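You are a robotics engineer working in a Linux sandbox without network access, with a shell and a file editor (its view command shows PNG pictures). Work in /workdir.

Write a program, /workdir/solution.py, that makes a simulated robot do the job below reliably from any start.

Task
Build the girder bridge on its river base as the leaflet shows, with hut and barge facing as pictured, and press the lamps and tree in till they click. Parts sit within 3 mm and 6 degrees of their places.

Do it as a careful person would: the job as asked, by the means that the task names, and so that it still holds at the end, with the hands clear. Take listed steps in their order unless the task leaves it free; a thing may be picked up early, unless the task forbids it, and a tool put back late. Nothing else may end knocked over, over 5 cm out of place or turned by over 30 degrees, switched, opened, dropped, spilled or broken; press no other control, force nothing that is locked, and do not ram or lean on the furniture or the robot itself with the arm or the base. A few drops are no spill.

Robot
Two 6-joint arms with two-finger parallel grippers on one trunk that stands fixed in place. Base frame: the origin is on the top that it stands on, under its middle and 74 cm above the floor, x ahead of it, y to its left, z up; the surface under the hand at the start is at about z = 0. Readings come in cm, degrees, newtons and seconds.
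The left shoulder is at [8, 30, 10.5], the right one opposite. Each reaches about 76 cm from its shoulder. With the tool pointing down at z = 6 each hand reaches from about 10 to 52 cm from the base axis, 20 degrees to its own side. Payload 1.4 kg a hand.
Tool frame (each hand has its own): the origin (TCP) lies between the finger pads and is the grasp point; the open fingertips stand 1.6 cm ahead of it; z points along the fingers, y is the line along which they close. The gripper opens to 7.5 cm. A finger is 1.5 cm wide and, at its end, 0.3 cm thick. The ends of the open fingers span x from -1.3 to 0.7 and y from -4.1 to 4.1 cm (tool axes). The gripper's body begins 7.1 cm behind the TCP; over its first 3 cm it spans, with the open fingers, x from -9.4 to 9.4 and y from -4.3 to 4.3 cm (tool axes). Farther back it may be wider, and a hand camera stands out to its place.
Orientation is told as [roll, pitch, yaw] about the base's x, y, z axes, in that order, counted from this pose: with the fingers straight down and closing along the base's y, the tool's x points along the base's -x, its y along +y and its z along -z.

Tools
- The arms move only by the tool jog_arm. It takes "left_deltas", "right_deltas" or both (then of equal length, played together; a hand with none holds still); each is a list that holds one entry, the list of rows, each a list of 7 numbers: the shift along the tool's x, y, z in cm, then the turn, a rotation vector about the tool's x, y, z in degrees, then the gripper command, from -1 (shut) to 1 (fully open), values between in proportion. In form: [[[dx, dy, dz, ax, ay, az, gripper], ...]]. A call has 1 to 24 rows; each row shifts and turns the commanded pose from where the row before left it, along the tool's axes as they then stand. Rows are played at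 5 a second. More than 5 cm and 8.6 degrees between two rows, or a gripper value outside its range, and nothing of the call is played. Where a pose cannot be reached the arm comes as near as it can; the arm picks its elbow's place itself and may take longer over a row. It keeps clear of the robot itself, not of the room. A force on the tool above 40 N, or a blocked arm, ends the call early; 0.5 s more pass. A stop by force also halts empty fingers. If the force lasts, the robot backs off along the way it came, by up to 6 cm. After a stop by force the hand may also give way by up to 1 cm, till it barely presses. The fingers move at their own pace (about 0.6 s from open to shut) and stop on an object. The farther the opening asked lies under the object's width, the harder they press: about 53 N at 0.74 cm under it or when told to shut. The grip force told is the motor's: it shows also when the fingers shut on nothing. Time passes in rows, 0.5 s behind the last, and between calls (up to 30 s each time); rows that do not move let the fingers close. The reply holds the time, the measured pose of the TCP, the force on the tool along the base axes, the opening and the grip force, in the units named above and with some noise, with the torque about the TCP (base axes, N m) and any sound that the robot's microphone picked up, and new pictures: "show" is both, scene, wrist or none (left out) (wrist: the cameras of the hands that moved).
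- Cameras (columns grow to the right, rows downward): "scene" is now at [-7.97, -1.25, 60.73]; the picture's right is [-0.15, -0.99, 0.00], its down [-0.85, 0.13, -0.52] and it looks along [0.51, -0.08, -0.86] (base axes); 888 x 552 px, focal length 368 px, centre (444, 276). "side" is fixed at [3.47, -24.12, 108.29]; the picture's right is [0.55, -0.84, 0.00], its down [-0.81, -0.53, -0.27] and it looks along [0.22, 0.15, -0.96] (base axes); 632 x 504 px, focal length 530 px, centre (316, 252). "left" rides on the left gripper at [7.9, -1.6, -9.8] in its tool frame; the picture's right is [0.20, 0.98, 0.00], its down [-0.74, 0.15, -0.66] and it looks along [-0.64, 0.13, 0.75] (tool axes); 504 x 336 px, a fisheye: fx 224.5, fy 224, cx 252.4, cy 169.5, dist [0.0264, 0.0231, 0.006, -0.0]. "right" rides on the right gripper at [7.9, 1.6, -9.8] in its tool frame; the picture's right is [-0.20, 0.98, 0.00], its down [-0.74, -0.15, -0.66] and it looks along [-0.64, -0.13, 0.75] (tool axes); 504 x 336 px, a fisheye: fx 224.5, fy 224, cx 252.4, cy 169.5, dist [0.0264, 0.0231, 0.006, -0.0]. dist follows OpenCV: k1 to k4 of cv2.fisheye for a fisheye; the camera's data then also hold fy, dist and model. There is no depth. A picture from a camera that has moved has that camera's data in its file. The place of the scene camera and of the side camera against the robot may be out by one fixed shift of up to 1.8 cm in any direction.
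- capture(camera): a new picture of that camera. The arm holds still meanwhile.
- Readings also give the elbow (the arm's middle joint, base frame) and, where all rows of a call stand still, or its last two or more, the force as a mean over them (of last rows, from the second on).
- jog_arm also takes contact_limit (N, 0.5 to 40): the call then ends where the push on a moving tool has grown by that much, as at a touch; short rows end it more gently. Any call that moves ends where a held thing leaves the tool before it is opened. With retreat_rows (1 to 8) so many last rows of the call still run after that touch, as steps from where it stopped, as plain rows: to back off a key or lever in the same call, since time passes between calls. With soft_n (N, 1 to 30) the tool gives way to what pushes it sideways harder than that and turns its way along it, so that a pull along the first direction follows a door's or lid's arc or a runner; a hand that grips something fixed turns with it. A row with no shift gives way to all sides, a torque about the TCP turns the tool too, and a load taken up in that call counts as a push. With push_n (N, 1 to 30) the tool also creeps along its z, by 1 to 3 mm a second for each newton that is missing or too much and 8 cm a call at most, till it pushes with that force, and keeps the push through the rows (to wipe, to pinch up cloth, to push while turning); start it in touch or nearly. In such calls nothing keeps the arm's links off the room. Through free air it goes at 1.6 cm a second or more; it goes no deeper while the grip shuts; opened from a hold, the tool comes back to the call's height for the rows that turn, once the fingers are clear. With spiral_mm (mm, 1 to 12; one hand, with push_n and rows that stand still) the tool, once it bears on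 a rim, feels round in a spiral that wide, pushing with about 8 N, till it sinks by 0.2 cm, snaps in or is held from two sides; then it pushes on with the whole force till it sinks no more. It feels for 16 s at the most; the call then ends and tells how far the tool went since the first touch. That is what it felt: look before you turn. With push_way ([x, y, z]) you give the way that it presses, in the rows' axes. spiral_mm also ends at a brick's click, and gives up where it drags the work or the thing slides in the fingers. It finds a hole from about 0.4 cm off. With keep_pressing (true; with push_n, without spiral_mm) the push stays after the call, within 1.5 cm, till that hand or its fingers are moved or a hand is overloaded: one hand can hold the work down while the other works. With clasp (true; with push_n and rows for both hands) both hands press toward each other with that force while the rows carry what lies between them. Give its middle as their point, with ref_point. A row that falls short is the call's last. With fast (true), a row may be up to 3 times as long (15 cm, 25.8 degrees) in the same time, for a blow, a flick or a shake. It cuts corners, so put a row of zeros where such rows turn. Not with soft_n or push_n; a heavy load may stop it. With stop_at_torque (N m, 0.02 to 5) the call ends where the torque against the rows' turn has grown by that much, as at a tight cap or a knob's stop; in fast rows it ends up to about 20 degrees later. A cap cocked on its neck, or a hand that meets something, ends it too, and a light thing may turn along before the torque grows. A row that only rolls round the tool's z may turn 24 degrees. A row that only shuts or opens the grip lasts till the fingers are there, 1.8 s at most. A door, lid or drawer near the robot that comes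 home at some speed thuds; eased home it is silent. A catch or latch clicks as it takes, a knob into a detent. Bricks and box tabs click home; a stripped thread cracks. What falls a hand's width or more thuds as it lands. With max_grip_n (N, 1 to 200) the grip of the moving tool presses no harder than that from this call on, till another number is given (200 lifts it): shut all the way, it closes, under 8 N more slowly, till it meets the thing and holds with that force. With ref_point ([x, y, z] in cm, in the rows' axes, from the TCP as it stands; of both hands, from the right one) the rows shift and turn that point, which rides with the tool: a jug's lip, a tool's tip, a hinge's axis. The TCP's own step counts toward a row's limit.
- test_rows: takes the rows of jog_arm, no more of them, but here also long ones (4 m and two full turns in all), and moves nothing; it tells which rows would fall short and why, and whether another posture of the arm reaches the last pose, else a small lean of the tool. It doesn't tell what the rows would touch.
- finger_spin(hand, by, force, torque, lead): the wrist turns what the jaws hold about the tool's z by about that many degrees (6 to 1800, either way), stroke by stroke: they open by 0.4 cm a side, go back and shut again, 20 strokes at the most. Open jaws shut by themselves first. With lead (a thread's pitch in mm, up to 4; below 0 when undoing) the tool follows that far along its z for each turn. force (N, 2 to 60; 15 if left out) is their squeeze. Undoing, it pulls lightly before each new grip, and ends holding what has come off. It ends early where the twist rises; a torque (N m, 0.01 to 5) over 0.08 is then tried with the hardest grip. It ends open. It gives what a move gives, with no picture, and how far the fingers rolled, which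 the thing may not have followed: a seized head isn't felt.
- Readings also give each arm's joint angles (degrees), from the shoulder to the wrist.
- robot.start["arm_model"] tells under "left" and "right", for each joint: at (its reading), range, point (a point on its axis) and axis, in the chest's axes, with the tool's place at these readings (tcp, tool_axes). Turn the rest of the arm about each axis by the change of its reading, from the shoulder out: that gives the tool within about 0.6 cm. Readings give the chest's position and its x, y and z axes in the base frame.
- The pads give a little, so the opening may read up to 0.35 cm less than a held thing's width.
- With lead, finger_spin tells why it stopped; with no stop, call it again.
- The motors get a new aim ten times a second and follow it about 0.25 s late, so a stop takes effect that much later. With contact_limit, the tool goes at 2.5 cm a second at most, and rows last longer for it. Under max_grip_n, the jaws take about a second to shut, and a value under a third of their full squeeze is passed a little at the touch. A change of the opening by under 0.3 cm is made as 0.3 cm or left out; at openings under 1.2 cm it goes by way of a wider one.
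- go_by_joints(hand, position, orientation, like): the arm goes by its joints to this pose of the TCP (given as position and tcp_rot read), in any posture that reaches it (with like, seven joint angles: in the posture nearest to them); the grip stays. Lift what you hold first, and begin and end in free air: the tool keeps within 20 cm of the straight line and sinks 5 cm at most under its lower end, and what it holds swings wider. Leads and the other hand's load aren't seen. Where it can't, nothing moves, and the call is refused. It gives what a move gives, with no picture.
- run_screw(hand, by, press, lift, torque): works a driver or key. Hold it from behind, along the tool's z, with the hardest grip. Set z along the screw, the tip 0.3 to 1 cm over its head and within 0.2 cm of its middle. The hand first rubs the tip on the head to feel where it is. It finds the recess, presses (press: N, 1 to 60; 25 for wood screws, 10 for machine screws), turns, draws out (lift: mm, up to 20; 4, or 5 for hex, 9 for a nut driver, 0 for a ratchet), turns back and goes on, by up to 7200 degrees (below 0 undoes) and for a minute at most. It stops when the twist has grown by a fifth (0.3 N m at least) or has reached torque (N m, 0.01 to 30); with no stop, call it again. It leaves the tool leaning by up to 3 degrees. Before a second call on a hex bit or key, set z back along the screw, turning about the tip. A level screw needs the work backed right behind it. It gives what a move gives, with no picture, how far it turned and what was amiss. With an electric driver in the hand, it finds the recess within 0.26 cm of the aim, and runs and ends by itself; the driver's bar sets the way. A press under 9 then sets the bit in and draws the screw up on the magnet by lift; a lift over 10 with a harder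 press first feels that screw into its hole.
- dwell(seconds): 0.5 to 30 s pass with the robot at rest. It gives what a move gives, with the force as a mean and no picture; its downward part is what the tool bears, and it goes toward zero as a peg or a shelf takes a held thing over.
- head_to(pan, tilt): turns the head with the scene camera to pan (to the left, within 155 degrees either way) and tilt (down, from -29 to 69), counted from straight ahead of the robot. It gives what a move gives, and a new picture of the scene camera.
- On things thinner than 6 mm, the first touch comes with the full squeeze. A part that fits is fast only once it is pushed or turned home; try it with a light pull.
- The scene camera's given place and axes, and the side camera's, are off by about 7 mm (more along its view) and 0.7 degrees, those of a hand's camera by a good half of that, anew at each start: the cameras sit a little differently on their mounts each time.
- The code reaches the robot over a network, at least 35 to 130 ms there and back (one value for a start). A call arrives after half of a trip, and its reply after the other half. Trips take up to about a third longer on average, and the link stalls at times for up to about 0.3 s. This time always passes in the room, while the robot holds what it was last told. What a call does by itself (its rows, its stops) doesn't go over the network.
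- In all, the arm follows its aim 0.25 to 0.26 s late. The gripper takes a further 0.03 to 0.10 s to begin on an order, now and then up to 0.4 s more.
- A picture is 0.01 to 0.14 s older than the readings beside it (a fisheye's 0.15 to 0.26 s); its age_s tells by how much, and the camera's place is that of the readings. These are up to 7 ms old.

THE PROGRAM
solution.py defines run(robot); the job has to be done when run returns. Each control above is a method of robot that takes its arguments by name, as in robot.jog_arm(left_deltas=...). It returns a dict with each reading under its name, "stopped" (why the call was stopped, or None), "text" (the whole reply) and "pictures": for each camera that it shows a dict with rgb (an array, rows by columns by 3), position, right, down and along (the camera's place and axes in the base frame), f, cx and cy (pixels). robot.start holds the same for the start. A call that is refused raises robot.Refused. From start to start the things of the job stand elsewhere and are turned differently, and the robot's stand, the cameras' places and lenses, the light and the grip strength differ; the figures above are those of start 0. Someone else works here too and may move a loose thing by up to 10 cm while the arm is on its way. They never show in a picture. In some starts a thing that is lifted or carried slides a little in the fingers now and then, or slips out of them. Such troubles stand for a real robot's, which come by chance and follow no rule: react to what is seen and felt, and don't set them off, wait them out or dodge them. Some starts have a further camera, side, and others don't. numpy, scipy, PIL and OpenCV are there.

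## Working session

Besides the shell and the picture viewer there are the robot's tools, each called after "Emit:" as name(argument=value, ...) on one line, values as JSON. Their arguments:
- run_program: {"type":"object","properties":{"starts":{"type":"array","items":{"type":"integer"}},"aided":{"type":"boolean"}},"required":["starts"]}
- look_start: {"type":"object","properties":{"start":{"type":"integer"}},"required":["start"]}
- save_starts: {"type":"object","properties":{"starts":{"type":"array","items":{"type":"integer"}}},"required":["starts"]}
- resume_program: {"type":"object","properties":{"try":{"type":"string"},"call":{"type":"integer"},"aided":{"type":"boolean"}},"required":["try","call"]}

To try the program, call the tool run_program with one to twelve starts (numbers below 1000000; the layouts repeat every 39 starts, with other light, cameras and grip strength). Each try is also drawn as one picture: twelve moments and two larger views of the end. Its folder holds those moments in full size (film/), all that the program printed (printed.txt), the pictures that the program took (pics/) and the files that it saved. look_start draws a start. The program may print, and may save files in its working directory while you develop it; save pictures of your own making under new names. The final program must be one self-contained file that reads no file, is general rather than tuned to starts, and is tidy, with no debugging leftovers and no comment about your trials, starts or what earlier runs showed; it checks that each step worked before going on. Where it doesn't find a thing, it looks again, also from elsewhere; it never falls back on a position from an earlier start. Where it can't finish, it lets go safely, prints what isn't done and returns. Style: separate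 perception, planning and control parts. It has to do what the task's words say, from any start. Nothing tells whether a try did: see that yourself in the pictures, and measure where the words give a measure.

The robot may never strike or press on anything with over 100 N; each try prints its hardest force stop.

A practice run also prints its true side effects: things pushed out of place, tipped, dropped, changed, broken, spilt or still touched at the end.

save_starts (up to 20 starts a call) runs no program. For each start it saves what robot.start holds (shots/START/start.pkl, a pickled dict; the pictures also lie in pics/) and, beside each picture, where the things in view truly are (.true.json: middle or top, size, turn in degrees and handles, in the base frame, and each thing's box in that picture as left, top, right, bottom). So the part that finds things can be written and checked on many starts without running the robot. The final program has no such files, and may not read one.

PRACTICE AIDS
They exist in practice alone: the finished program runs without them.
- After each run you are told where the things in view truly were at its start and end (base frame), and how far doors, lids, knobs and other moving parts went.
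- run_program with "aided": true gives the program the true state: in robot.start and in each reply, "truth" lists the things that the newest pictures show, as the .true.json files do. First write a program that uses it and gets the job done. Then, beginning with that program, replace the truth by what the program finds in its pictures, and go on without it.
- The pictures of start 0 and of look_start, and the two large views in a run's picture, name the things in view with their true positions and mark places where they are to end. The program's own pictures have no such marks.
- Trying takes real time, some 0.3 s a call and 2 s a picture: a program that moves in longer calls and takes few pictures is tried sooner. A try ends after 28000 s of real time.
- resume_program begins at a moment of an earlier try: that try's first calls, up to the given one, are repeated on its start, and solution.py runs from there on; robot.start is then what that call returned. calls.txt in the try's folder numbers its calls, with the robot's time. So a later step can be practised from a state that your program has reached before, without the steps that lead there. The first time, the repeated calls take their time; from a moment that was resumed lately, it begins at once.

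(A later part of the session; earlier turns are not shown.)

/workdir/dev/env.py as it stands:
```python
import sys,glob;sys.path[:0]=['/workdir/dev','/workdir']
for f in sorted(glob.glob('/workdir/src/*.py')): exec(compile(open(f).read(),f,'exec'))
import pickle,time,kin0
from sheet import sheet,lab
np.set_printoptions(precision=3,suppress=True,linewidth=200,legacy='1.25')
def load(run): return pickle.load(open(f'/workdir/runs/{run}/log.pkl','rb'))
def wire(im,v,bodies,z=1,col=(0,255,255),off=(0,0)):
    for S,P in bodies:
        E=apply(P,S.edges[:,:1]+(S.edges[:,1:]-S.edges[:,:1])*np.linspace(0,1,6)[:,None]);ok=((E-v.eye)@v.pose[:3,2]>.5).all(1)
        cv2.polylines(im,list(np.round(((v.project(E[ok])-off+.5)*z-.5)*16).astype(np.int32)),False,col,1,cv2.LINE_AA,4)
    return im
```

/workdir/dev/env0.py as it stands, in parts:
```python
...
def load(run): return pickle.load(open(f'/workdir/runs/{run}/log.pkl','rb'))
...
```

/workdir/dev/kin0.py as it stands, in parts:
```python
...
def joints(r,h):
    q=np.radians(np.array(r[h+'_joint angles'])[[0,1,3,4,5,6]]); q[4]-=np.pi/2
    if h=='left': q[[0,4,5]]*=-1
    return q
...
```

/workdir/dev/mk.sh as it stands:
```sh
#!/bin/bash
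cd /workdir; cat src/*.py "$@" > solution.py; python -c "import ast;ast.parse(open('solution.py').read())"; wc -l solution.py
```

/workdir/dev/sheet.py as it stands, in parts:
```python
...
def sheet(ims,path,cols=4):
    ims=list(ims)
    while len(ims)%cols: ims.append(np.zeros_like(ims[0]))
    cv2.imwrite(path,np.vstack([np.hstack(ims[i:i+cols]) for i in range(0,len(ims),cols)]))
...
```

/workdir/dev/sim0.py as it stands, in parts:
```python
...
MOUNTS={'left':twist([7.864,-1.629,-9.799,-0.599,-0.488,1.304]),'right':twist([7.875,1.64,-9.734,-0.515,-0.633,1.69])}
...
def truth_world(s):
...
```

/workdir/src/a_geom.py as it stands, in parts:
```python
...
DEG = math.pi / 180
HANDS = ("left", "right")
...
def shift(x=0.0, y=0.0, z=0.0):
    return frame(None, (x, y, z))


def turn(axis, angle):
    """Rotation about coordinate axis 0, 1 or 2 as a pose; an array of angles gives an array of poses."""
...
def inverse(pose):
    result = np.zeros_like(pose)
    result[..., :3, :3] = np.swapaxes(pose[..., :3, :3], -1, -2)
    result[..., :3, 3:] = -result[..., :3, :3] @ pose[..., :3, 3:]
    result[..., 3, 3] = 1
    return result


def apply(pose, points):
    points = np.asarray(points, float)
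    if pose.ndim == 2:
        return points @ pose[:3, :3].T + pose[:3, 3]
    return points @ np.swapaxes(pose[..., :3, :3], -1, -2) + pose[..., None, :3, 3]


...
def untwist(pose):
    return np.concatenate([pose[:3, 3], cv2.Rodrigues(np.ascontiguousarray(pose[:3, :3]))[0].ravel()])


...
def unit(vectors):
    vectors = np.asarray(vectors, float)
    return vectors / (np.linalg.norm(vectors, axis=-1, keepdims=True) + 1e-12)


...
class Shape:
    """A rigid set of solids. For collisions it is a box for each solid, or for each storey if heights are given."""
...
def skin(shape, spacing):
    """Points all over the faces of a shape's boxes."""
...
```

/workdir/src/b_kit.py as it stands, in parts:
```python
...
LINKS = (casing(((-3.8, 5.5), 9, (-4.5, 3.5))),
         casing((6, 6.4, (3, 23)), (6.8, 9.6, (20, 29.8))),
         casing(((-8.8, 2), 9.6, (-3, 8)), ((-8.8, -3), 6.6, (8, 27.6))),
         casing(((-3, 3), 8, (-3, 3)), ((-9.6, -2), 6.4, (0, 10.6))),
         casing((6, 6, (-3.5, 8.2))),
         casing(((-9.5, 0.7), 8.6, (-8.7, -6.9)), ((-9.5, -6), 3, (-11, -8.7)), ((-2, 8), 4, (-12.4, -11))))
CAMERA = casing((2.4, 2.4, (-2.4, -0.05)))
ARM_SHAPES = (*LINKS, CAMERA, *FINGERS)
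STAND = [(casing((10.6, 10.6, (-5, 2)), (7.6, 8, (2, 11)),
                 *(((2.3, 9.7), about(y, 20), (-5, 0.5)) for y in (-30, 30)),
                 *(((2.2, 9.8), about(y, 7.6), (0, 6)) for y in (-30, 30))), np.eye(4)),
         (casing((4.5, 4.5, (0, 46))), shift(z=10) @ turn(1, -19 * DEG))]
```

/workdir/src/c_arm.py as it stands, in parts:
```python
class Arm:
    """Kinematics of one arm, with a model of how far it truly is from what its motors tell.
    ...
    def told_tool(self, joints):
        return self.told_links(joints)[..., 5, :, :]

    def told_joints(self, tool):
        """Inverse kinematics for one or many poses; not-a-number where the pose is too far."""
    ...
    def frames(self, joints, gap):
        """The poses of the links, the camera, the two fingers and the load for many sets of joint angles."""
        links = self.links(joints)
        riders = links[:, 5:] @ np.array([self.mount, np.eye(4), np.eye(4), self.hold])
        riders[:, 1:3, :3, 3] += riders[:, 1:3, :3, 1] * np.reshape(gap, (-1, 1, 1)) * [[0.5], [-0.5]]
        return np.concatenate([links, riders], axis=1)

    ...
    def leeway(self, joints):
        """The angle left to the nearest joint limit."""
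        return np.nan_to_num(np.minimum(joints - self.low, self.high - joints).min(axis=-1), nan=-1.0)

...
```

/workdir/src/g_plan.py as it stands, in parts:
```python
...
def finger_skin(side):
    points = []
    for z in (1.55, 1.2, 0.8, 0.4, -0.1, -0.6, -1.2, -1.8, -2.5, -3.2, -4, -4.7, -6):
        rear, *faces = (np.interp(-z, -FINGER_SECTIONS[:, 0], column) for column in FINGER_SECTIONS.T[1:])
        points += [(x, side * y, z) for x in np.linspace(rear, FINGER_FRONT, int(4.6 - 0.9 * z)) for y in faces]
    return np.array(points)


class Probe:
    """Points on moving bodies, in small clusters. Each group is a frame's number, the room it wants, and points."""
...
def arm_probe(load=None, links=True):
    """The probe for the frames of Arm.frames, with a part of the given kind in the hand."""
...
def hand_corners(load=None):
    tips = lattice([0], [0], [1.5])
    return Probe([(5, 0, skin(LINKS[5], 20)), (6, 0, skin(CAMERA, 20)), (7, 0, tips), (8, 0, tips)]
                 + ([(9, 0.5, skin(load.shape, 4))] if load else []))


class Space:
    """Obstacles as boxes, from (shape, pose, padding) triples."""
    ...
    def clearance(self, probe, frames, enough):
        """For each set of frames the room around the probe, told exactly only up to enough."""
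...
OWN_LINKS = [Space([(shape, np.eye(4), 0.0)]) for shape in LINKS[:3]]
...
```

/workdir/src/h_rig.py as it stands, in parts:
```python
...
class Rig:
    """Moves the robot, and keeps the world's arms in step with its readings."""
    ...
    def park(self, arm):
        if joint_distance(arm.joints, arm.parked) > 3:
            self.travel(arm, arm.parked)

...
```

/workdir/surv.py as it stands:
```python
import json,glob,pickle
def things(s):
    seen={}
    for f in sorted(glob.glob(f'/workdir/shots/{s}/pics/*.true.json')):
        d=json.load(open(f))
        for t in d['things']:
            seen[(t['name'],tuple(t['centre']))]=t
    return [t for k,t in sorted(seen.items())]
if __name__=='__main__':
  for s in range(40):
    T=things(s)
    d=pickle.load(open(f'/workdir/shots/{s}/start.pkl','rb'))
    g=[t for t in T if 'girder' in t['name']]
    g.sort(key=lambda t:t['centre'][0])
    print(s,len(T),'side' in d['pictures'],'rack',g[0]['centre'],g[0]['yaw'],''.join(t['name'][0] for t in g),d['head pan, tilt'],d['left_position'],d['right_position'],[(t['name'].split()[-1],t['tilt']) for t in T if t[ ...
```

View /workdir/v/a.png

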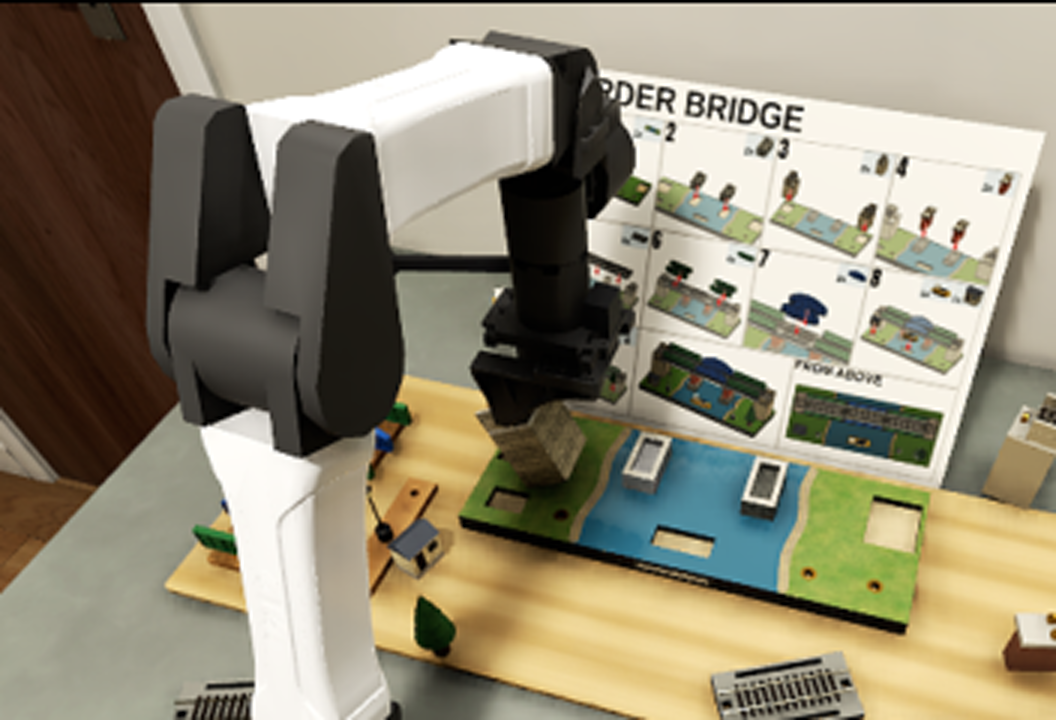

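```bash
cd /workdir/dev && cat > t27.py <<'E'
from sim0 import *
L=load('007_start0');w=truth_world(0);arm=w.arms[1]
for i in (49,50):
    e=L[i];arm.joints=e['joints'];print(np.degrees(arm.joints),arm.told_tool(arm.joints)[:3,3])
    fr=arm.frames(arm.joints[None],e['gap'])
    for n,l in enumerate(OWN_LINKS): print('own',n,l.clearance(hand_corners(None),inverse(fr[:,[n]])@fr,20))
    for j,(s,p) in enumerate(STAND):
        for b in s.solids: print('stand',b.points.min(0),b.points.max(0),Space([(Shape([b]),w.stand@p,0.)]).clearance(arm_probe(),fr,20))
    for n in range(7): print(n,apply(inverse(w.stand)@fr[0,n],ARM_SHAPES[n].centre))
E
python t27.py; python -c "
import cv2
im=cv2.imread('/workdir/runs/007_start0/film/11_258s.png');cv2.imwrite('/workdir/v/a.png',cv2.resize(im,None,fx=2,fy=2,interpolation=cv2.INTER_CUBIC))"
```

```text
[  73.67   -38.841  135.483   84.225  -11.182 -114.66 ] [ 10.006 -18.73    9.674]
own 0 [3.623]
own 1 [3.685]
own 2 [8.513]
stand [-5.3 -5.3 -5. ] [5.3 5.3 2. ] [13.299]
stand [-3.8 -4.   2. ] [ 3.8  4.  11. ] [12.004]
stand [  2.3 -40.   -5. ] [  9.7 -20.    0.5] [7.504]
stand [ 2.3 20.  -5. ] [ 9.7 40.   0.5] [20.]
stand [  2.2 -33.8   0. ] [  9.8 -26.2   6. ] [5.553]
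stand [ 2.2 26.2  0. ] [ 9.8 33.8  6. ] [20.]
stand [-2.25 -2.25  0.  ] [ 2.25  2.25 46.  ] [12.134]
0 [  6.228 -29.174  10.004]
1 [  3.464 -37.812  23.339]
2 [  5.104 -31.635  33.073]
3 [  9.549 -16.628  30.343]
4 [  8.25  -19.799  24.492]
5 [ 11.002 -19.117  19.323]
6 [ 20.604 -19.558  18.632]
[  74.132  -41.241  136.904   84.56   -10.7   -116.986] [  9.852 -19.166   9.428]
own 0 [3.103]
own 1 [2.882]
own 2 [8.504]
stand [-5.3 -5.3 -5. ] [5.3 5.3 2. ] [13.541]
stand [-3.8 -4.   2. ] [ 3.8  4.  11. ] [12.491]
stand [  2.3 -40.   -5. ] [  9.7 -20.    0.5] [7.238]
stand [ 2.3 20.  -5. ] [ 9.7 40.   0.5] [20.]
stand [  2.2 -33.8   0. ] [  9.8 -26.2   6. ] [5.062]
stand [ 2.2 26.2  0. ] [ 9.8 33.8  6. ] [20.]
stand [-2.25 -2.25  0.  ] [ 2.25  2.25 46.  ] [12.281]
0 [  6.221 -29.172  10.004]
1 [  3.389 -38.343  22.899]
2 [  4.882 -32.496  32.581]
3 [  9.208 -17.431  30.1  ]
4 [  7.972 -20.555  24.208]
5 [ 10.75  -19.66   19.086]
6 [ 20.37  -19.627  18.513]
```

View /workdir/v/a.png

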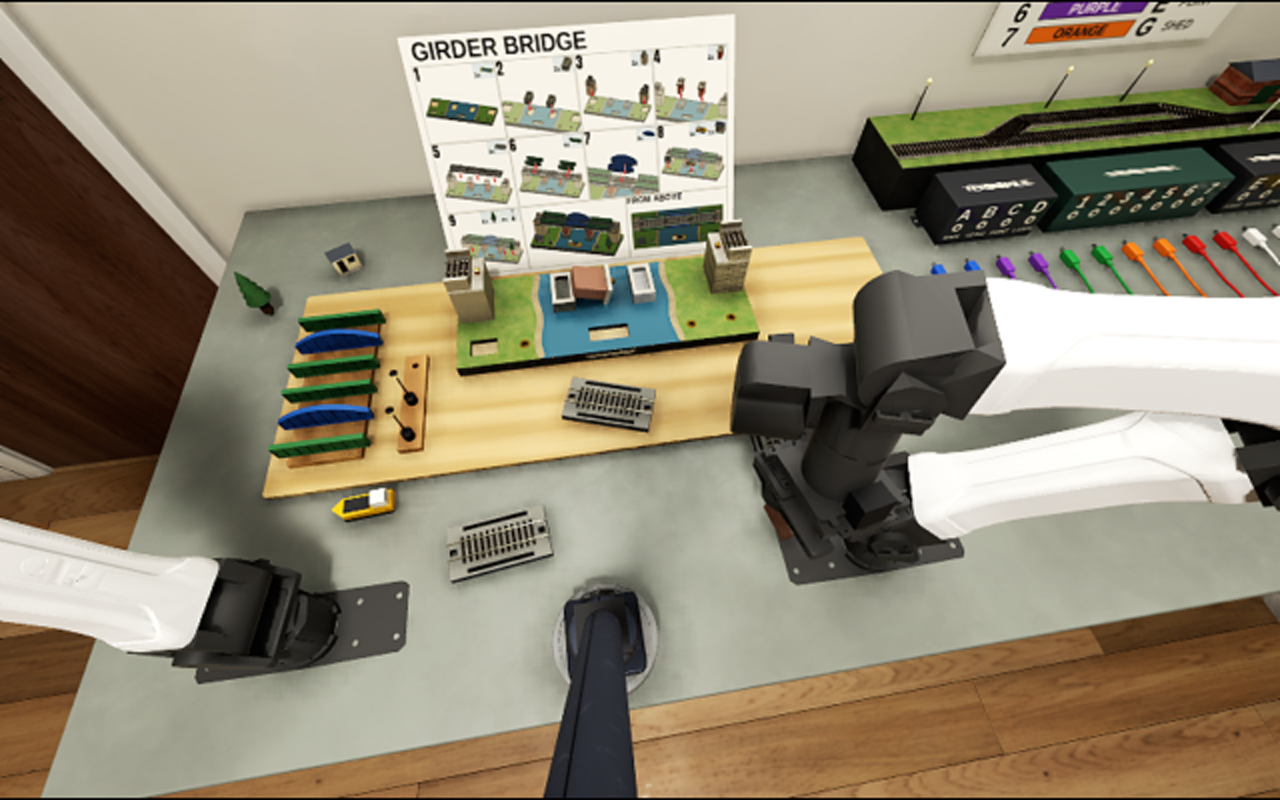

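```bash
cd /workdir/dev && cat > x2.py <<'E'
import pickle,time
def run(robot):
    rig=Rig(robot);w=rig.world;S=shift(-42,0,0);w.stand=S
    for a in w.arms: a.stand=S
    for a in w.arms: rig.park(a)
    rng=np.random.default_rng(int(abs(robot.start['left_position'][2]*1000+robot.start['right_position'][0]*100)));out=[]
    for n in range(300):
        arm=w.arms[n%2]
        while True:
            c=[(6,30*arm.side),(6,30*arm.side),(0,0),(6,-30*arm.side)][n//2%4];a=rng.uniform(-1.9,1.9);r=rng.uniform(5,14)
            p=np.array([c[0]+r*math.cos(a),c[1]+r*math.sin(a),rng.uniform(1,8)])
            T=shift(*p)@turn(2,rng.uniform(0,6.3))@turn(1,math.pi-rng.uniform(0,1.0))@turn(2,rng.uniform(0,6.3))
            d=unit([math.cos(a),math.sin(a),rng.uniform(0,1.5)])
            Q=arm.told_joints(np.array([shift(*(d*k))@T for k in np.linspace(12,0,19)]))
            if arm.leeway(Q).min()>2*DEG and np.abs(np.diff(Q,axis=0)).max()<.3: break
        mid=Q[0].copy();mid[1:5]=np.radians([0,70,70,0])
        Q=np.vstack([arm.joints,(arm.joints+mid)/2,mid,mid+(Q[0]-mid)*.3,mid+(Q[0]-mid)*.6,mid+(Q[0]-mid)*.85,Q]);P=arm.told_tool(Q)
        rows=[[*(untwist(s)/[1,1,1,DEG,DEG,DEG]).tolist(),1] for s in inverse(P[:-1])@P[1:]]
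        try: r=robot.test_rows(**{arm.hand+'_deltas':[rows]});t=r['text']
        except robot.Refused as e: t='REFUSED '+str(e)
        out.append((arm.hand,Q,t,w.arms[1-n%2].joints))
    print(list(r));pickle.dump(out,open('log.pkl','wb'))
E
./mk.sh dev/x2.py
```

```text
1605 solution.py
```

Emit:
run_program(starts=[0,13], aided=true)

```text
start 0: the program ran to its end; ended at 50 s after 302 calls; force stops 0; side effects: none; picture: runs/008_start0/film.png
truly, at the start (base frame, cm): stone abutment middle [47.6, -32.6, 5.3], turned 50.0 degrees; pier footing middle [34.0, -34.6, 2.2], turned -43.0 degrees; brick pier middle [51.4, -43.9, 3.8], turned 148.0 degrees; stone abutment middle [17.7, -46.6, 4.8], turned 140.0 degrees; pier footing middle [30.4, -42.9, 2.2], turned -171.0 degrees; brick pier middle [9.3, -21.1, 3.3], turned -78.0 degrees; track deck middle [11.9, 10.5, 0.7], turned 97.0 degrees; straight girder middle [25.7, 30.2, 2.5], turned -90.0 degrees; straight girder middle [37.1, 30.2, 2.5], turned -90.0 degrees; track deck middle [27.1, -3.7, 1.6], turned -109.0 degrees; bowed girder middle [29.5, 30.2, 3.1], turned -90.0 degrees; bowed girder middle [40.9, 30.2, 3.1], turned -90.0 degrees; track deck middle [19.8, -23.1, 1.4], turned -178.0 degrees; straight girder middle [33.3, 30.2, 2.5], turned -90.0 degrees; straight girder middle [44.7, 30.2, 2.5], turned -90.0 degrees; lineside hut middle [57.8, 32.2, 2.1], turned -62.0 degrees
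truly, at the end (base frame, cm): stone abutment middle [47.6, -32.6, 5.3], turned 50.0 degrees; pier footing middle [34.0, -34.6, 2.2], turned -43.0 degrees; brick pier middle [51.4, -43.9, 3.8], turned 148.0 degrees; stone abutment middle [17.7, -46.6, 4.8], turned 140.0 degrees; pier footing middle [30.4, -42.9, 2.2], turned -171.0 degrees; brick pier middle [9.4, -20.9, 3.3], turned -77.0 degrees; track deck middle [11.9, 10.5, 0.7], turned 97.0 degrees; straight girder middle [25.7, 30.2, 2.5], turned -90.0 degrees; straight girder middle [37.1, 30.2, 2.5], turned -90.0 degrees; track deck middle [27.1, -3.7, 1.6], turned -109.0 degrees; bowed girder middle [29.5, 30.2, 3.1], turned -90.0 degrees; bowed girder middle [40.9, 30.2, 3.1], turned -90.0 degrees; track deck middle [19.8, -23.1, 1.4], turned -178.0 degrees; straight girder middle [33.3, 30.2, 2.5], turned -90.0 degrees; straight girder middle [44.7, 30.2, 2.5], turned -90.0 degrees; lineside hut middle [57.8, 32.2, 2.1], turned -62.0 degrees
['stopped', 'text', 'right hand would fall short', 'truth', 'pictures']

start 13: the program ran to its end; ended at 28 s after 302 calls; force stops 0; side effects: none; picture: runs/008_start13/film.png
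truly, at the start (base frame, cm): stone abutment middle [27.1, 14.2, 5.3], turned -81.0 degrees; pier footing middle [53.4, -26.1, 1.9], turned -47.0 degrees; brick pier middle [9.6, -9.4, 2.9], turned 49.0 degrees; stone abutment middle [55.3, -12.7, 4.8], turned 76.0 degrees; pier footing middle [31.0, -28.6, 1.9], turned 0.0 degrees; brick pier middle [34.9, -15.2, 3.8], turned -165.0 degrees; track deck middle [12.6, 43.3, 0.7], turned -70.0 degrees; straight girder middle [25.7, 50.2, 2.5], turned -90.0 degrees; straight girder middle [37.1, 50.2, 2.5], turned -90.0 degrees; track deck middle [25.8, 3.1, 1.6], turned 118.0 degrees; bowed girder middle [29.5, 50.2, 3.1], turned -90.0 degrees; bowed girder middle [40.9, 50.2, 3.1], turned -90.0 degrees; track deck middle [20.7, -8.8, 1.5], turned -169.0 degrees; straight girder middle [33.3, 50.2, 2.5], turned -90.0 degrees; straight girder middle [44.7, 50.2, 2.5], turned -90.0 degrees; lineside hut middle [29.9, 36.7, 3.0], turned -17.0 degrees
truly, at the end (base frame, cm): stone abutment middle [27.1, 14.2, 5.3], turned -81.0 degrees; pier footing middle [53.4, -26.1, 1.9], turned -47.0 degrees; brick pier middle [9.6, -9.4, 2.9], turned 49.0 degrees; stone abutment middle [55.3, -12.7, 4.8], turned 76.0 degrees; pier footing middle [31.0, -28.6, 1.9], turned 0.0 degrees; brick pier middle [34.9, -15.2, 3.8], turned -165.0 degrees; track deck middle [12.6, 43.3, 0.7], turned -70.0 degrees; straight girder middle [25.7, 50.2, 2.5], turned -90.0 degrees; straight girder middle [37.1, 50.2, 2.5], turned -90.0 degrees; track deck middle [25.8, 3.1, 1.6], turned 118.0 degrees; bowed girder middle [29.5, 50.2, 3.1], turned -90.0 degrees; bowed girder middle [40.9, 50.2, 3.1], turned -90.0 degrees; track deck middle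 [20.7, -8.8, 1.5], turned -169.0 degrees; straight girder middle [33.3, 50.2, 2.5], turned -90.0 degrees; straight girder middle [44.7, 50.2, 2.5], turned -90.0 degrees; lineside hut middle [29.9, 36.7, 3.0], turned -17.0 degrees
['stopped', 'text', 'right hand would fall short', 'truth', 'pictures']
```

```bash
cd /workdir/dev && cat > t28.py <<'E'
from sim0 import *
import re,collections
D=load('008_start0')+load('008_start13')
print(D[0][2][:600]);print(D[4][2][:600])
C=collections.Counter()
for h,Q,t,o in D:
    for m in re.findall(r"rows? [\d\- to,]+: ([^;\n]*)",t): C[re.sub(r'[\d.]+','#',m)]+=1
print(C.most_common(12))
E
python t28.py
```

```text
left hand would fall short: row 20, 21, 22, 23, 24 (row 20: the arm would meet the robot's body; short by 0.4 cm and 0.0 degrees; no clear posture reaches the last pose from here; it does with the tool turned by [-17.0, 25.0, -3.0] degrees about the base axes)
left hand would fall short: row 19, 20, 21, 22, 23, 24 (row 19: the arm would meet the robot's body; short by 0.7 cm and 0.0 degrees; no clear posture reaches the last pose from here)
[("the arm would meet the robot's body", 502), ('the arm would meet the other arm', 14), ('joint # at its end (# is at the shoulder)', 1)]
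```

```bash
cd /workdir/dev && cat > t28.py <<'E'
from sim0 import *
import re,collections
D=load('008_start0')+load('008_start13')
arms={h:Arm(h,MOUNTS[h]) for h in HANDS}
for a in arms.values(): a.errors[:]=0
obs=[Space([(Shape([b]),p,0.)]) for s,p in STAND for b in s.solids];names=['trunkfoot','trunk','plate','plate','foot','foot','mast','L0','L1','L2']
probes={'body':Probe([(5,0,skin(LINKS[5],1.))]),'cam':Probe([(6,0,skin(CAMERA,1.))]),'fing':Probe([(7,0,finger_skin(1)),(8,0,finger_skin(-1))]),'l4':Probe([(4,0,skin(LINKS[4],2))]),'l3':Probe([(3,0,skin(LINKS[3],2))]),'l2':Probe([(2,0,skin(LINKS[2],2))])}
B=[]
for h,Q,t,o in D:
    m=re.search(r"\(row (\d+): the arm would meet the robot's body; short by ([\d.]+) cm",t)
    if not m or int(m[1])<8: continue
    n=int(m[1]);B.append((h,Q[n-1],Q[n],float(m[2])))
pickle.dump(B,open('self.pkl','wb'));print(len(B))
R=collections.defaultdict(list)
for h,q0,q1,s in B:
    fr=arms[h].frames((q1+(q0-q1)*min(s/.667,1.5))[None],7.5);d={}
    for pn,P in probes.items():
        for n,o in zip(names,obs): d[pn,n]=min(d.get((pn,n),99),o.clearance(P,fr,15)[0])
        for j in range(3):
            if pn in('l2','l3') or (pn,j)==('l4',2): continue
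            d[pn,'L%d'%j]=OWN_LINKS[j].clearance(P,inverse(fr[:,[j]])@fr,15)[0]
    k=min(d,key=d.get);R[k].append(d[k])
for k,v in sorted(R.items()): print(k,len(v),np.percentile(v,[0,10,50,90,100]).round(1))
E
python t28.py
```

```text
392
('body', 'L0') 18 [-2.  -1.7 -0.6  0.5  1.3]
('body', 'L1') 12 [-1.5 -1.   0.7  2.5  4.3]
('body', 'L2') 1 [4.5 4.5 4.5 4.5 4.5]
('body', 'mast') 5 [-2.  -1.9 -0.6 -0.5 -0.4]
('body', 'trunk') 6 [-1.1 -1.  -0.   3.9  4.2]
('cam', 'L0') 39 [-1.2 -0.8 -0.   1.   3.2]
('cam', 'L1') 37 [-0.8 -0.4  0.3  0.9  3.8]
('cam', 'foot') 5 [0.1 0.2 0.8 2.4 2.7]
('cam', 'mast') 5 [-1.2 -1.2 -1.  -0.7 -0.6]
('cam', 'trunk') 13 [-1.3  0.4  2.2  3.9  4.1]
('fing', 'L0') 128 [-0.8 -0.3  0.8  2.4  4.6]
('fing', 'foot') 33 [0.  0.9 2.5 4.  4.3]
('fing', 'mast') 4 [-0.9 -0.8 -0.7 -0.4 -0.3]
('fing', 'plate') 30 [0.5 1.4 3.1 4.3 5.8]
('fing', 'trunk') 36 [-1.7 -1.3 -0.8  0.4  1.4]
('fing', 'trunkfoot') 3 [-0.9 -0.6  0.8  1.7  1.9]
('l2', 'mast') 5 [-1.3 -0.2  1.7  1.9  2. ]
('l3', 'mast') 7 [-1.6 -1.5 -0.9  0.5  0.6]
('l4', 'L0') 3 [-0.2 -0.2  0.1  1.9  2.4]
('l4', 'mast') 2 [-1.6 -1.6 -1.4 -1.2 -1.2]
```

```bash
cd /workdir/dev && cat > t29.py <<'E'
from sim0 import *
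B=pickle.load(open('self.pkl','rb'))
arms={h:Arm(h,MOUNTS[h]) for h in HANDS}
for a in arms.values(): a.errors[:]=0
so=[(Shape([b]),p) for s,p in STAND for b in s.solids]
G={'trunk':[0,1,6],'plate':[2,3],'foot':[4,5],'L0':0,'L1':1};ims=[]
for g,ids in G.items():
    P=[]
    for h,q0,q1,s in B:
        fr=arms[h].frames((q1+(q0-q1)*min(s/.667,1.5))[None],7.5)[0]
        pts=np.vstack([apply(so[i][1],skin(so[i][0],.7)) for i in ids]) if isinstance(ids,list) else apply(fr[ids],skin(LINKS[ids],.7))
        P.append(apply(inverse(fr[5]),pts)*[1,arms[h].side,1])
    P=np.vstack(P)
    for (i,j,k,c,wd) in ((0,2,1,0,1),(1,2,0,-4.4,1),(0,1,2,-3,1)):
        im=np.full((380,380,3),255,np.uint8);Q=P[np.abs(P[:,k]-c)<wd];f=lambda Q:np.round(Q[...,[i,j]]*10+[190,190+60*(j==2)]).astype(np.int32)
        for p in f(Q): cv2.circle(im,tuple(map(int,p)),1,(0,0,0),-1)
        fr=arms['left'].frames(B[0][1][None],7.5)[0]
        for S,T in list(zip(ARM_SHAPES,inverse(fr[5])@fr))[5:]: cv2.polylines(im,list(f(apply(T,np.vstack([p.points[p.edges] for p in S.solids])))),False,(0,0,255))
        ims.append(lab(im,g+' '+'xyz'[i]+'xyz'[j]))
sheet([ims[3*a+b] for b in range(3) for a in range(5)],'/workdir/v/a.png',5)
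E
python t29.py
```

```text
(no output)
```

View /workdir/v/a.png

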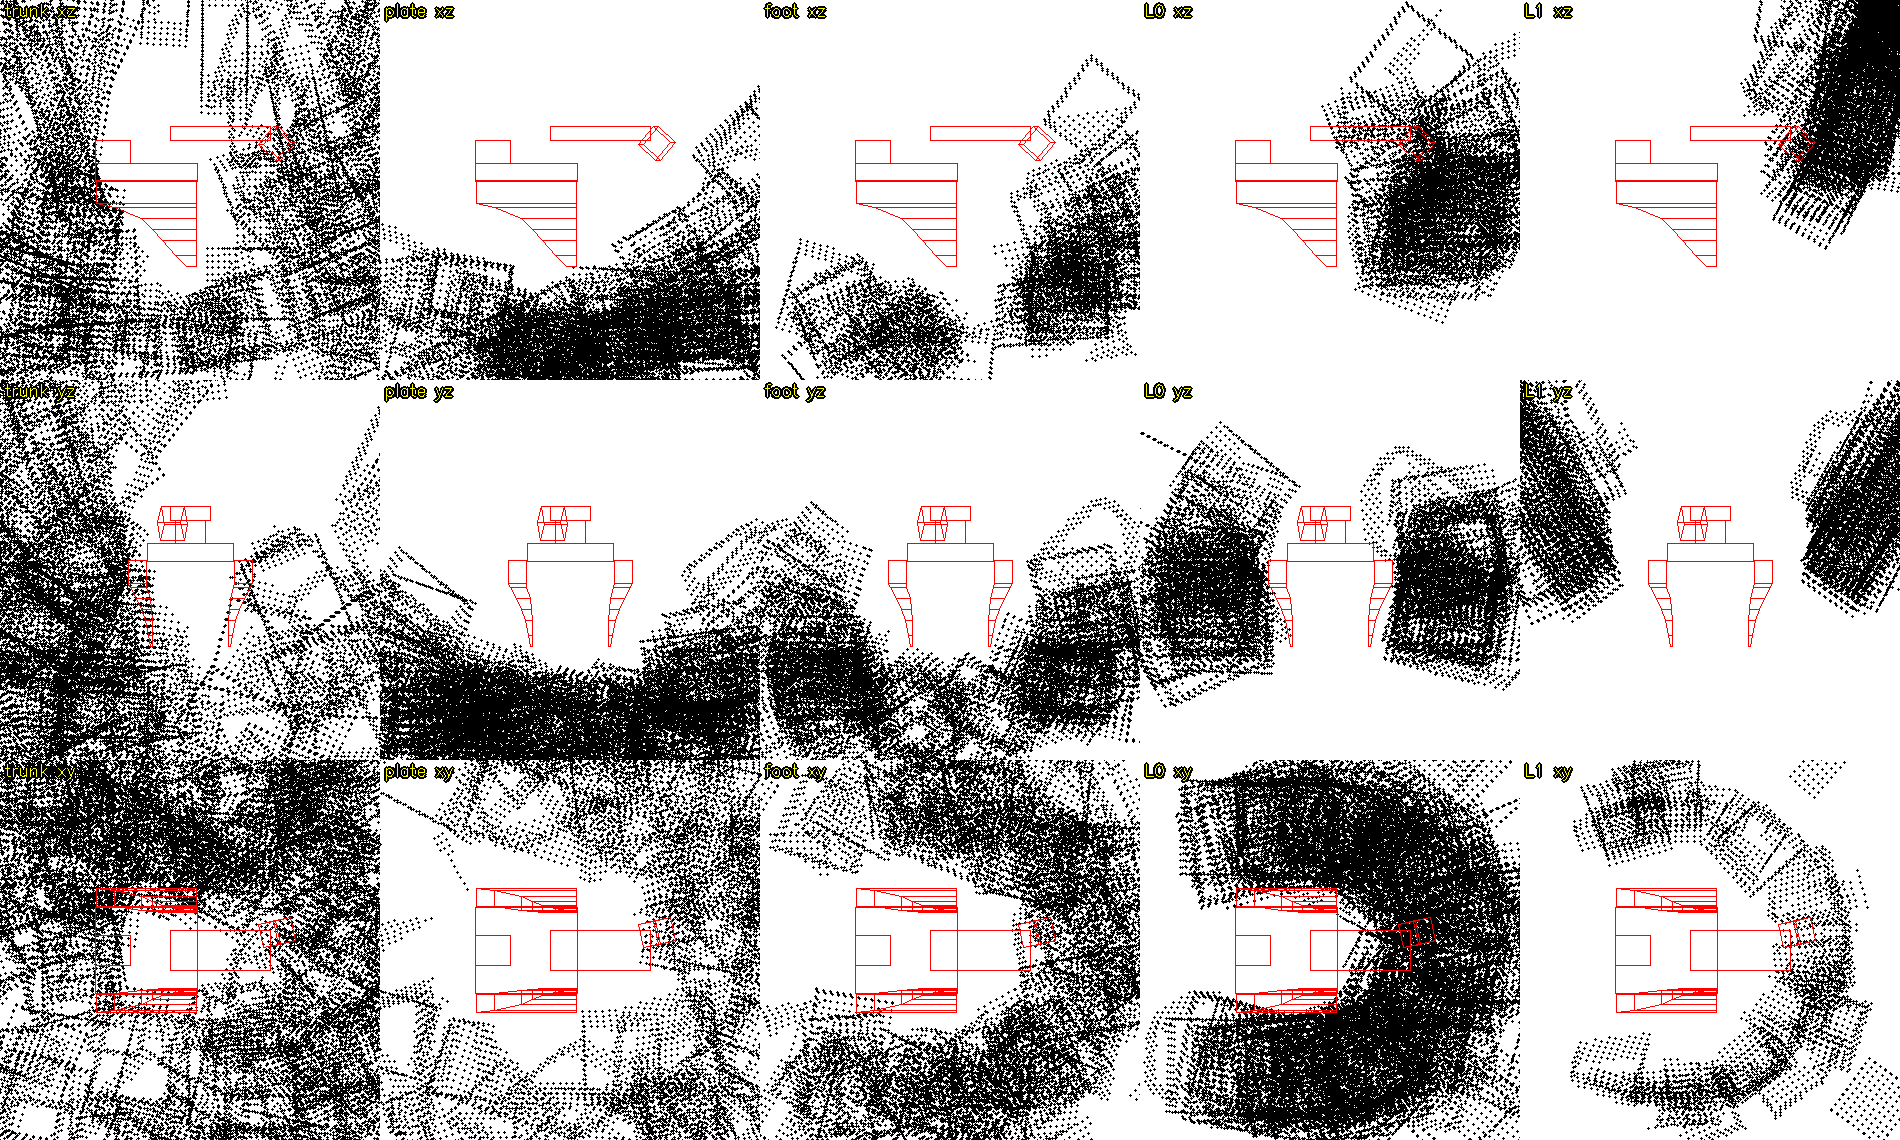

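```bash
cd /workdir/dev && cat > t29.py <<'E'
from sim0 import *
from scipy.optimize import least_squares
B=pickle.load(open('self.pkl','rb'))
arms={h:Arm(h,MOUNTS[h]) for h in HANDS}
for a in arms.values(): a.errors[:]=0
ims=[];S={'foot':[],'trunk':[]}
for h,q0,q1,s in B:
    fr=arms[h].frames((q1+(q0-q1)*min(s/.667,1.5))[None],7.5)[0];y=fr[5,1,3]
    g='trunk' if abs(y)<13 else 'foot'
    P=[apply(fr[5],skin(LINKS[5],1.)),apply(fr[6],skin(CAMERA,1.)),np.vstack([apply(fr[7],finger_skin(1)),apply(fr[8],finger_skin(-1))])]
    if g=='foot': P=[(p-[6,30*np.sign(y),0])*[1,np.sign(y),1] for p in P]
    S[g].append(P)
for g in S:
    for (i,j,k,c,wd) in ((0,2,1,0,1.5),(1,2,0,0,1.5),(0,2,1,-8,1.5),(0,1,2,2,1.5),(0,1,2,6,1.5)):
        im=np.full((380,380,3),255,np.uint8);f=lambda Q:np.round(Q[...,[i,j]]*[10,-10]+[190,190+160*(j==2)]).astype(np.int32)
        for n,col in enumerate(((0,0,0),(0,160,0),(255,0,0))):
            P=np.vstack([p[n] for p in S[g]])
            for p in f(P[np.abs(P[:,k]-c)<wd]): cv2.circle(im,tuple(map(int,p)),1,col,-1)
        for S_,T in STAND: cv2.polylines(im,list(f(apply(T,S_.edges)-([6,30,0] if g=='foot' else 0))),False,(0,0,255))
        ims.append(lab(im,g+' '+'xyz'[i]+'xyz'[j]+' %s=%d'%('xyz'[k],c)))
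sheet(ims,'/workdir/v/a.png',5)
E
python t29.py
```

```text
(no output)
```

View /workdir/v/a.png

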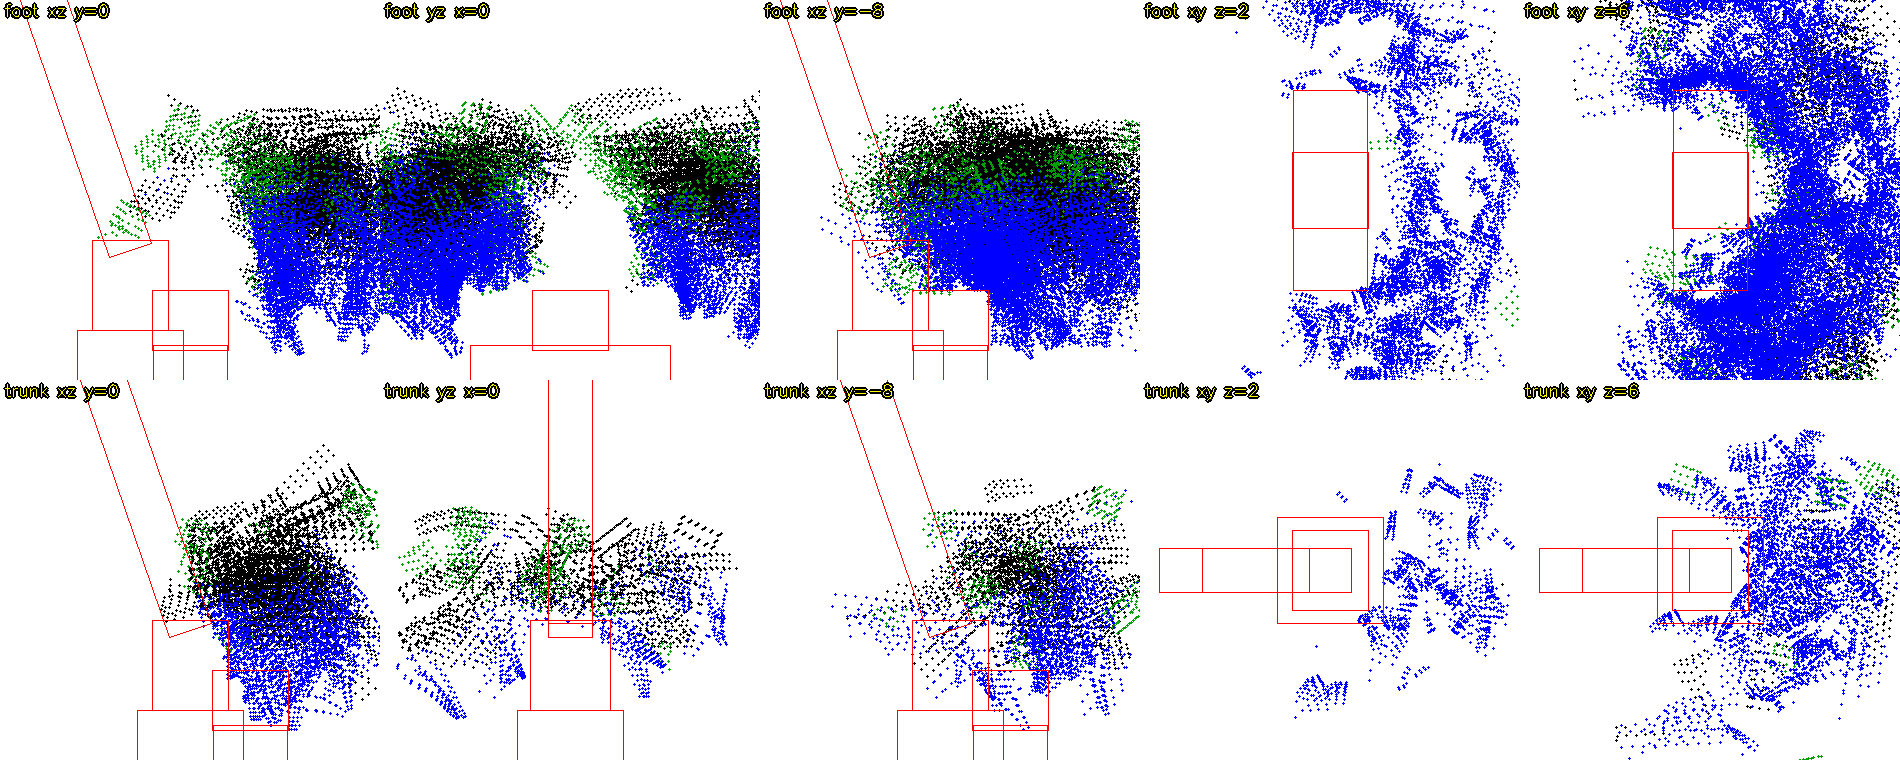

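```bash
cd /workdir/dev && cat > t29.py <<'E'
from sim0 import *
B=pickle.load(open('self.pkl','rb'))
arms={h:Arm(h,MOUNTS[h]) for h in HANDS}
T=[]
for h,q0,q1,s in B:
    t=arms[h].told_tool(q1+(q0-q1)*min(s/.667,1.5));y=t[1,3]
    if abs(y)>11: T.append(shift(-6,-30*np.sign(y))@t)
T=np.array(T);print(len(T))
def sd(P,hx=3.6,hy=10,hz=6.7):
    b=np.abs(P-[0,0,hz/2])-[hx,hy,hz/2];return np.linalg.norm(np.maximum(b,0),axis=-1)+np.minimum(b.max(-1),0)
ims=[]
for (i,j,k,c) in ((0,2,1,0),(0,2,1,3),(1,2,0,0),(1,2,0,-4.4),(0,1,2,0),(0,1,2,-3),(0,1,2,-6),(0,1,2,-10)):
    u,v=np.meshgrid(np.arange(-18,18,.3),np.arange(-18,18,.3)-6*(j==2));P=np.zeros(u.shape+(3,));P[...,i]=u;P[...,j]=v;P[...,k]=c
    d=np.min([sd(apply(t,P)) for t in T],axis=0)
    im=cv2.resize(cv2.applyColorMap(np.clip(128+np.floor(d*2)*16,0,255).astype(np.uint8),cv2.COLORMAP_JET)*(d>0)[...,None].astype(np.uint8),(480,480),interpolation=0)
    f=lambda Q:np.round((Q[...,[i,j]]+[18,18+6*(j==2)])*480/36).astype(np.int32)
    fr=arms['left'].frames(B[0][1][None],7.5)[0]
    for S,X in list(zip(ARM_SHAPES,inverse(fr[5])@fr))[5:]: cv2.polylines(im,list(f(apply(X,np.vstack([p.points[p.edges] for p in S.solids])))),False,(255,255,255))
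    ims.append(lab(im,'xyz'[i]+'xyz'[j]+' %s=%.1f'%('xyz'[k],c)))
sheet(ims,'/workdir/v/a.png',4)
E
python t29.py
```

```text
335
```

View /workdir/v/a.png

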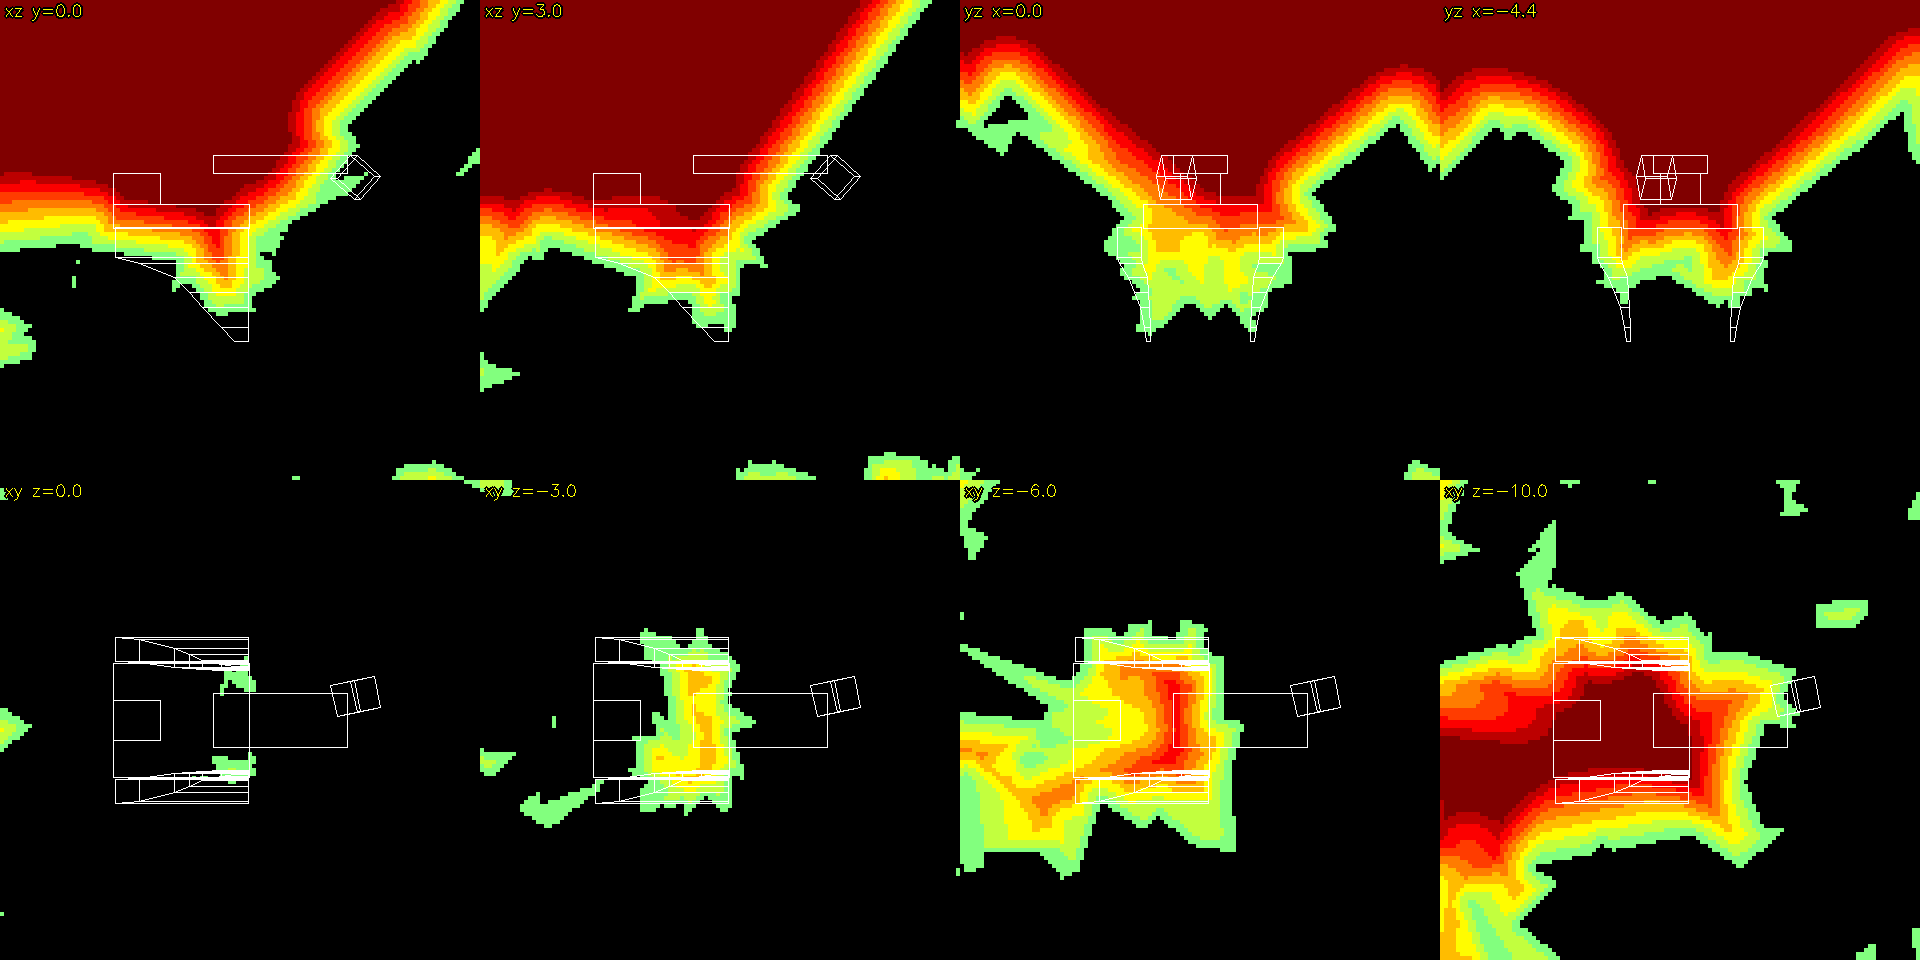

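```bash
cd /workdir/dev && cat > t29.py <<'E'
from sim0 import *
import re
from scipy.optimize import least_squares
D=load('008_start0')+load('008_start13')
arms={h:Arm(h,MOUNTS[h]) for h in HANDS}
for a in arms.values(): a.errors[:]=0
X=[];S=[];A=[]
def pts(h,q,gap=7.5):
    fr=arms[h].frames(q[None],gap)[0]
    return [apply(fr[5],skin(LINKS[5],1.)),apply(fr[6],skin(CAMERA,1.)),np.vstack([apply(fr[7],finger_skin(1)),apply(fr[8],finger_skin(-1))])],fr[5,1,3]
for h,Q,t,o in D:
    m=re.search(r"\(row (\d+): the arm would meet the robot's body; short by ([\d.]+) cm and ([\d.]+)",t)
    if not m or int(m[1])<8: continue
    n=int(m[1]);R=[]
    for q in Q[n-1:n+1]:
        P,y=pts(h,q);R.append((np.vstack(P)-[6,30*np.sign(y),0])*[1,np.sign(y),1])
    if abs(y)>13: X.append(R);S.append(float(m[2]));A.append(float(m[3]))
X=np.array(X);S=np.array(S);A=np.array(A);lab_=np.concatenate([[i]*len(p) for i,p in enumerate(P)])
print(np.unique(S,return_counts=True),np.percentile(A,[50,90,100]))
def sd(P,hx,hy,hz,x0):
    b=np.abs(P-[x0,0,0])-[hx,hy,hz];return np.linalg.norm(np.maximum(b,0),axis=-1)+np.minimum(b.max(-1),0)
Y=X[:,1]+(X[:,0]-X[:,1])*(S/.667)[:,None,None]
f=lambda p:sd(Y,*p[:4]).min(1)-p[4]
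r=least_squares(f,[3,9,5,0,1],loss='soft_l1',f_scale=.3);print(r.x,np.percentile(r.fun,[0,2,10,50,90,98,100]))
i=sd(Y,*r.x[:4]).argmin(1)
for k in range(3): print(k,(lab_[i]==k).sum(),np.percentile(r.fun[lab_[i]==k],[0,10,50,90,100]) if (lab_[i]==k).any() else '')
o=np.argsort(r.fun)
for j in [*o[:8],*o[-14:]]: print('%.1f'%r.fun[j],lab_[i[j]],Y[j,i[j]].round(1),end=' | ')
L=load('007_start0')
for e in L[49:]: print(sd((np.vstack(pts('right',e['joints'],e['gap'])[0])-[6,-30,0]),*r.x[:4]).min()-r.x[4])
E
python t29.py
```

```text
(array([0.3, 0.4, 0.5, 0.6, 0.7, 0.8, 0.9, 1. , 1.1]), array([23, 47, 38, 41, 61, 55, 46, 19,  1])) [0. 0. 0.]
[12.422 18.11  14.741  1.419 -7.599] [-2.439 -1.932 -1.593 -0.008  2.519  4.807  7.145]
0 5 [-0.02   0.105  1.674  3.521  4.372]
1 19 [-2.199 -1.959  1.61   3.761  5.911]
2 307 [-2.439 -1.555 -0.057  2.157  7.145]
-2.4 2 [ 3.8 -2.7  4.4] | -2.2 1 [4.  4.8 3. ] | -2.1 1 [ 4.1 -4.3  4.8] | -2.1 2 [4.1 7.7 4.2] | -2.0 2 [4.  8.5 4.5] | -2.0 2 [ 4.3 -8.   1.2] | -1.9 2 [4.3 8.  5.2] | -1.9 2 [4.3 1.9 5. ] | 3.9 2 [ 0.   9.4 11.1] | 3.9 2 [ 10.2 -10.4   9.9] | 4.0 2 [10.3 -2.1  3. ] | 4.1 2 [ 7.2  3.9 11.2] | 4.4 0 [10.6 10.2 11. ] | 4.6 2 [10.9 -4.1 11.3] | 4.8 1 [ 2.9 -5.  11.9] | 4.9 2 [ -8.3 -12.5  12. ] | 5.2 2 [11.4 -2.5 11.5] | 5.2 2 [11.5 -5.9  8.8] | 5.7 2 [ 2.1 16.2 12.9] | 5.9 1 [ 6.4 -1.2 13.1] | 6.0 2 [12.3 -7.7 11.2] | 7.1 2 [13.4 -9.  13.2] | 0.7400707641773732
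0.4697624621258445
```

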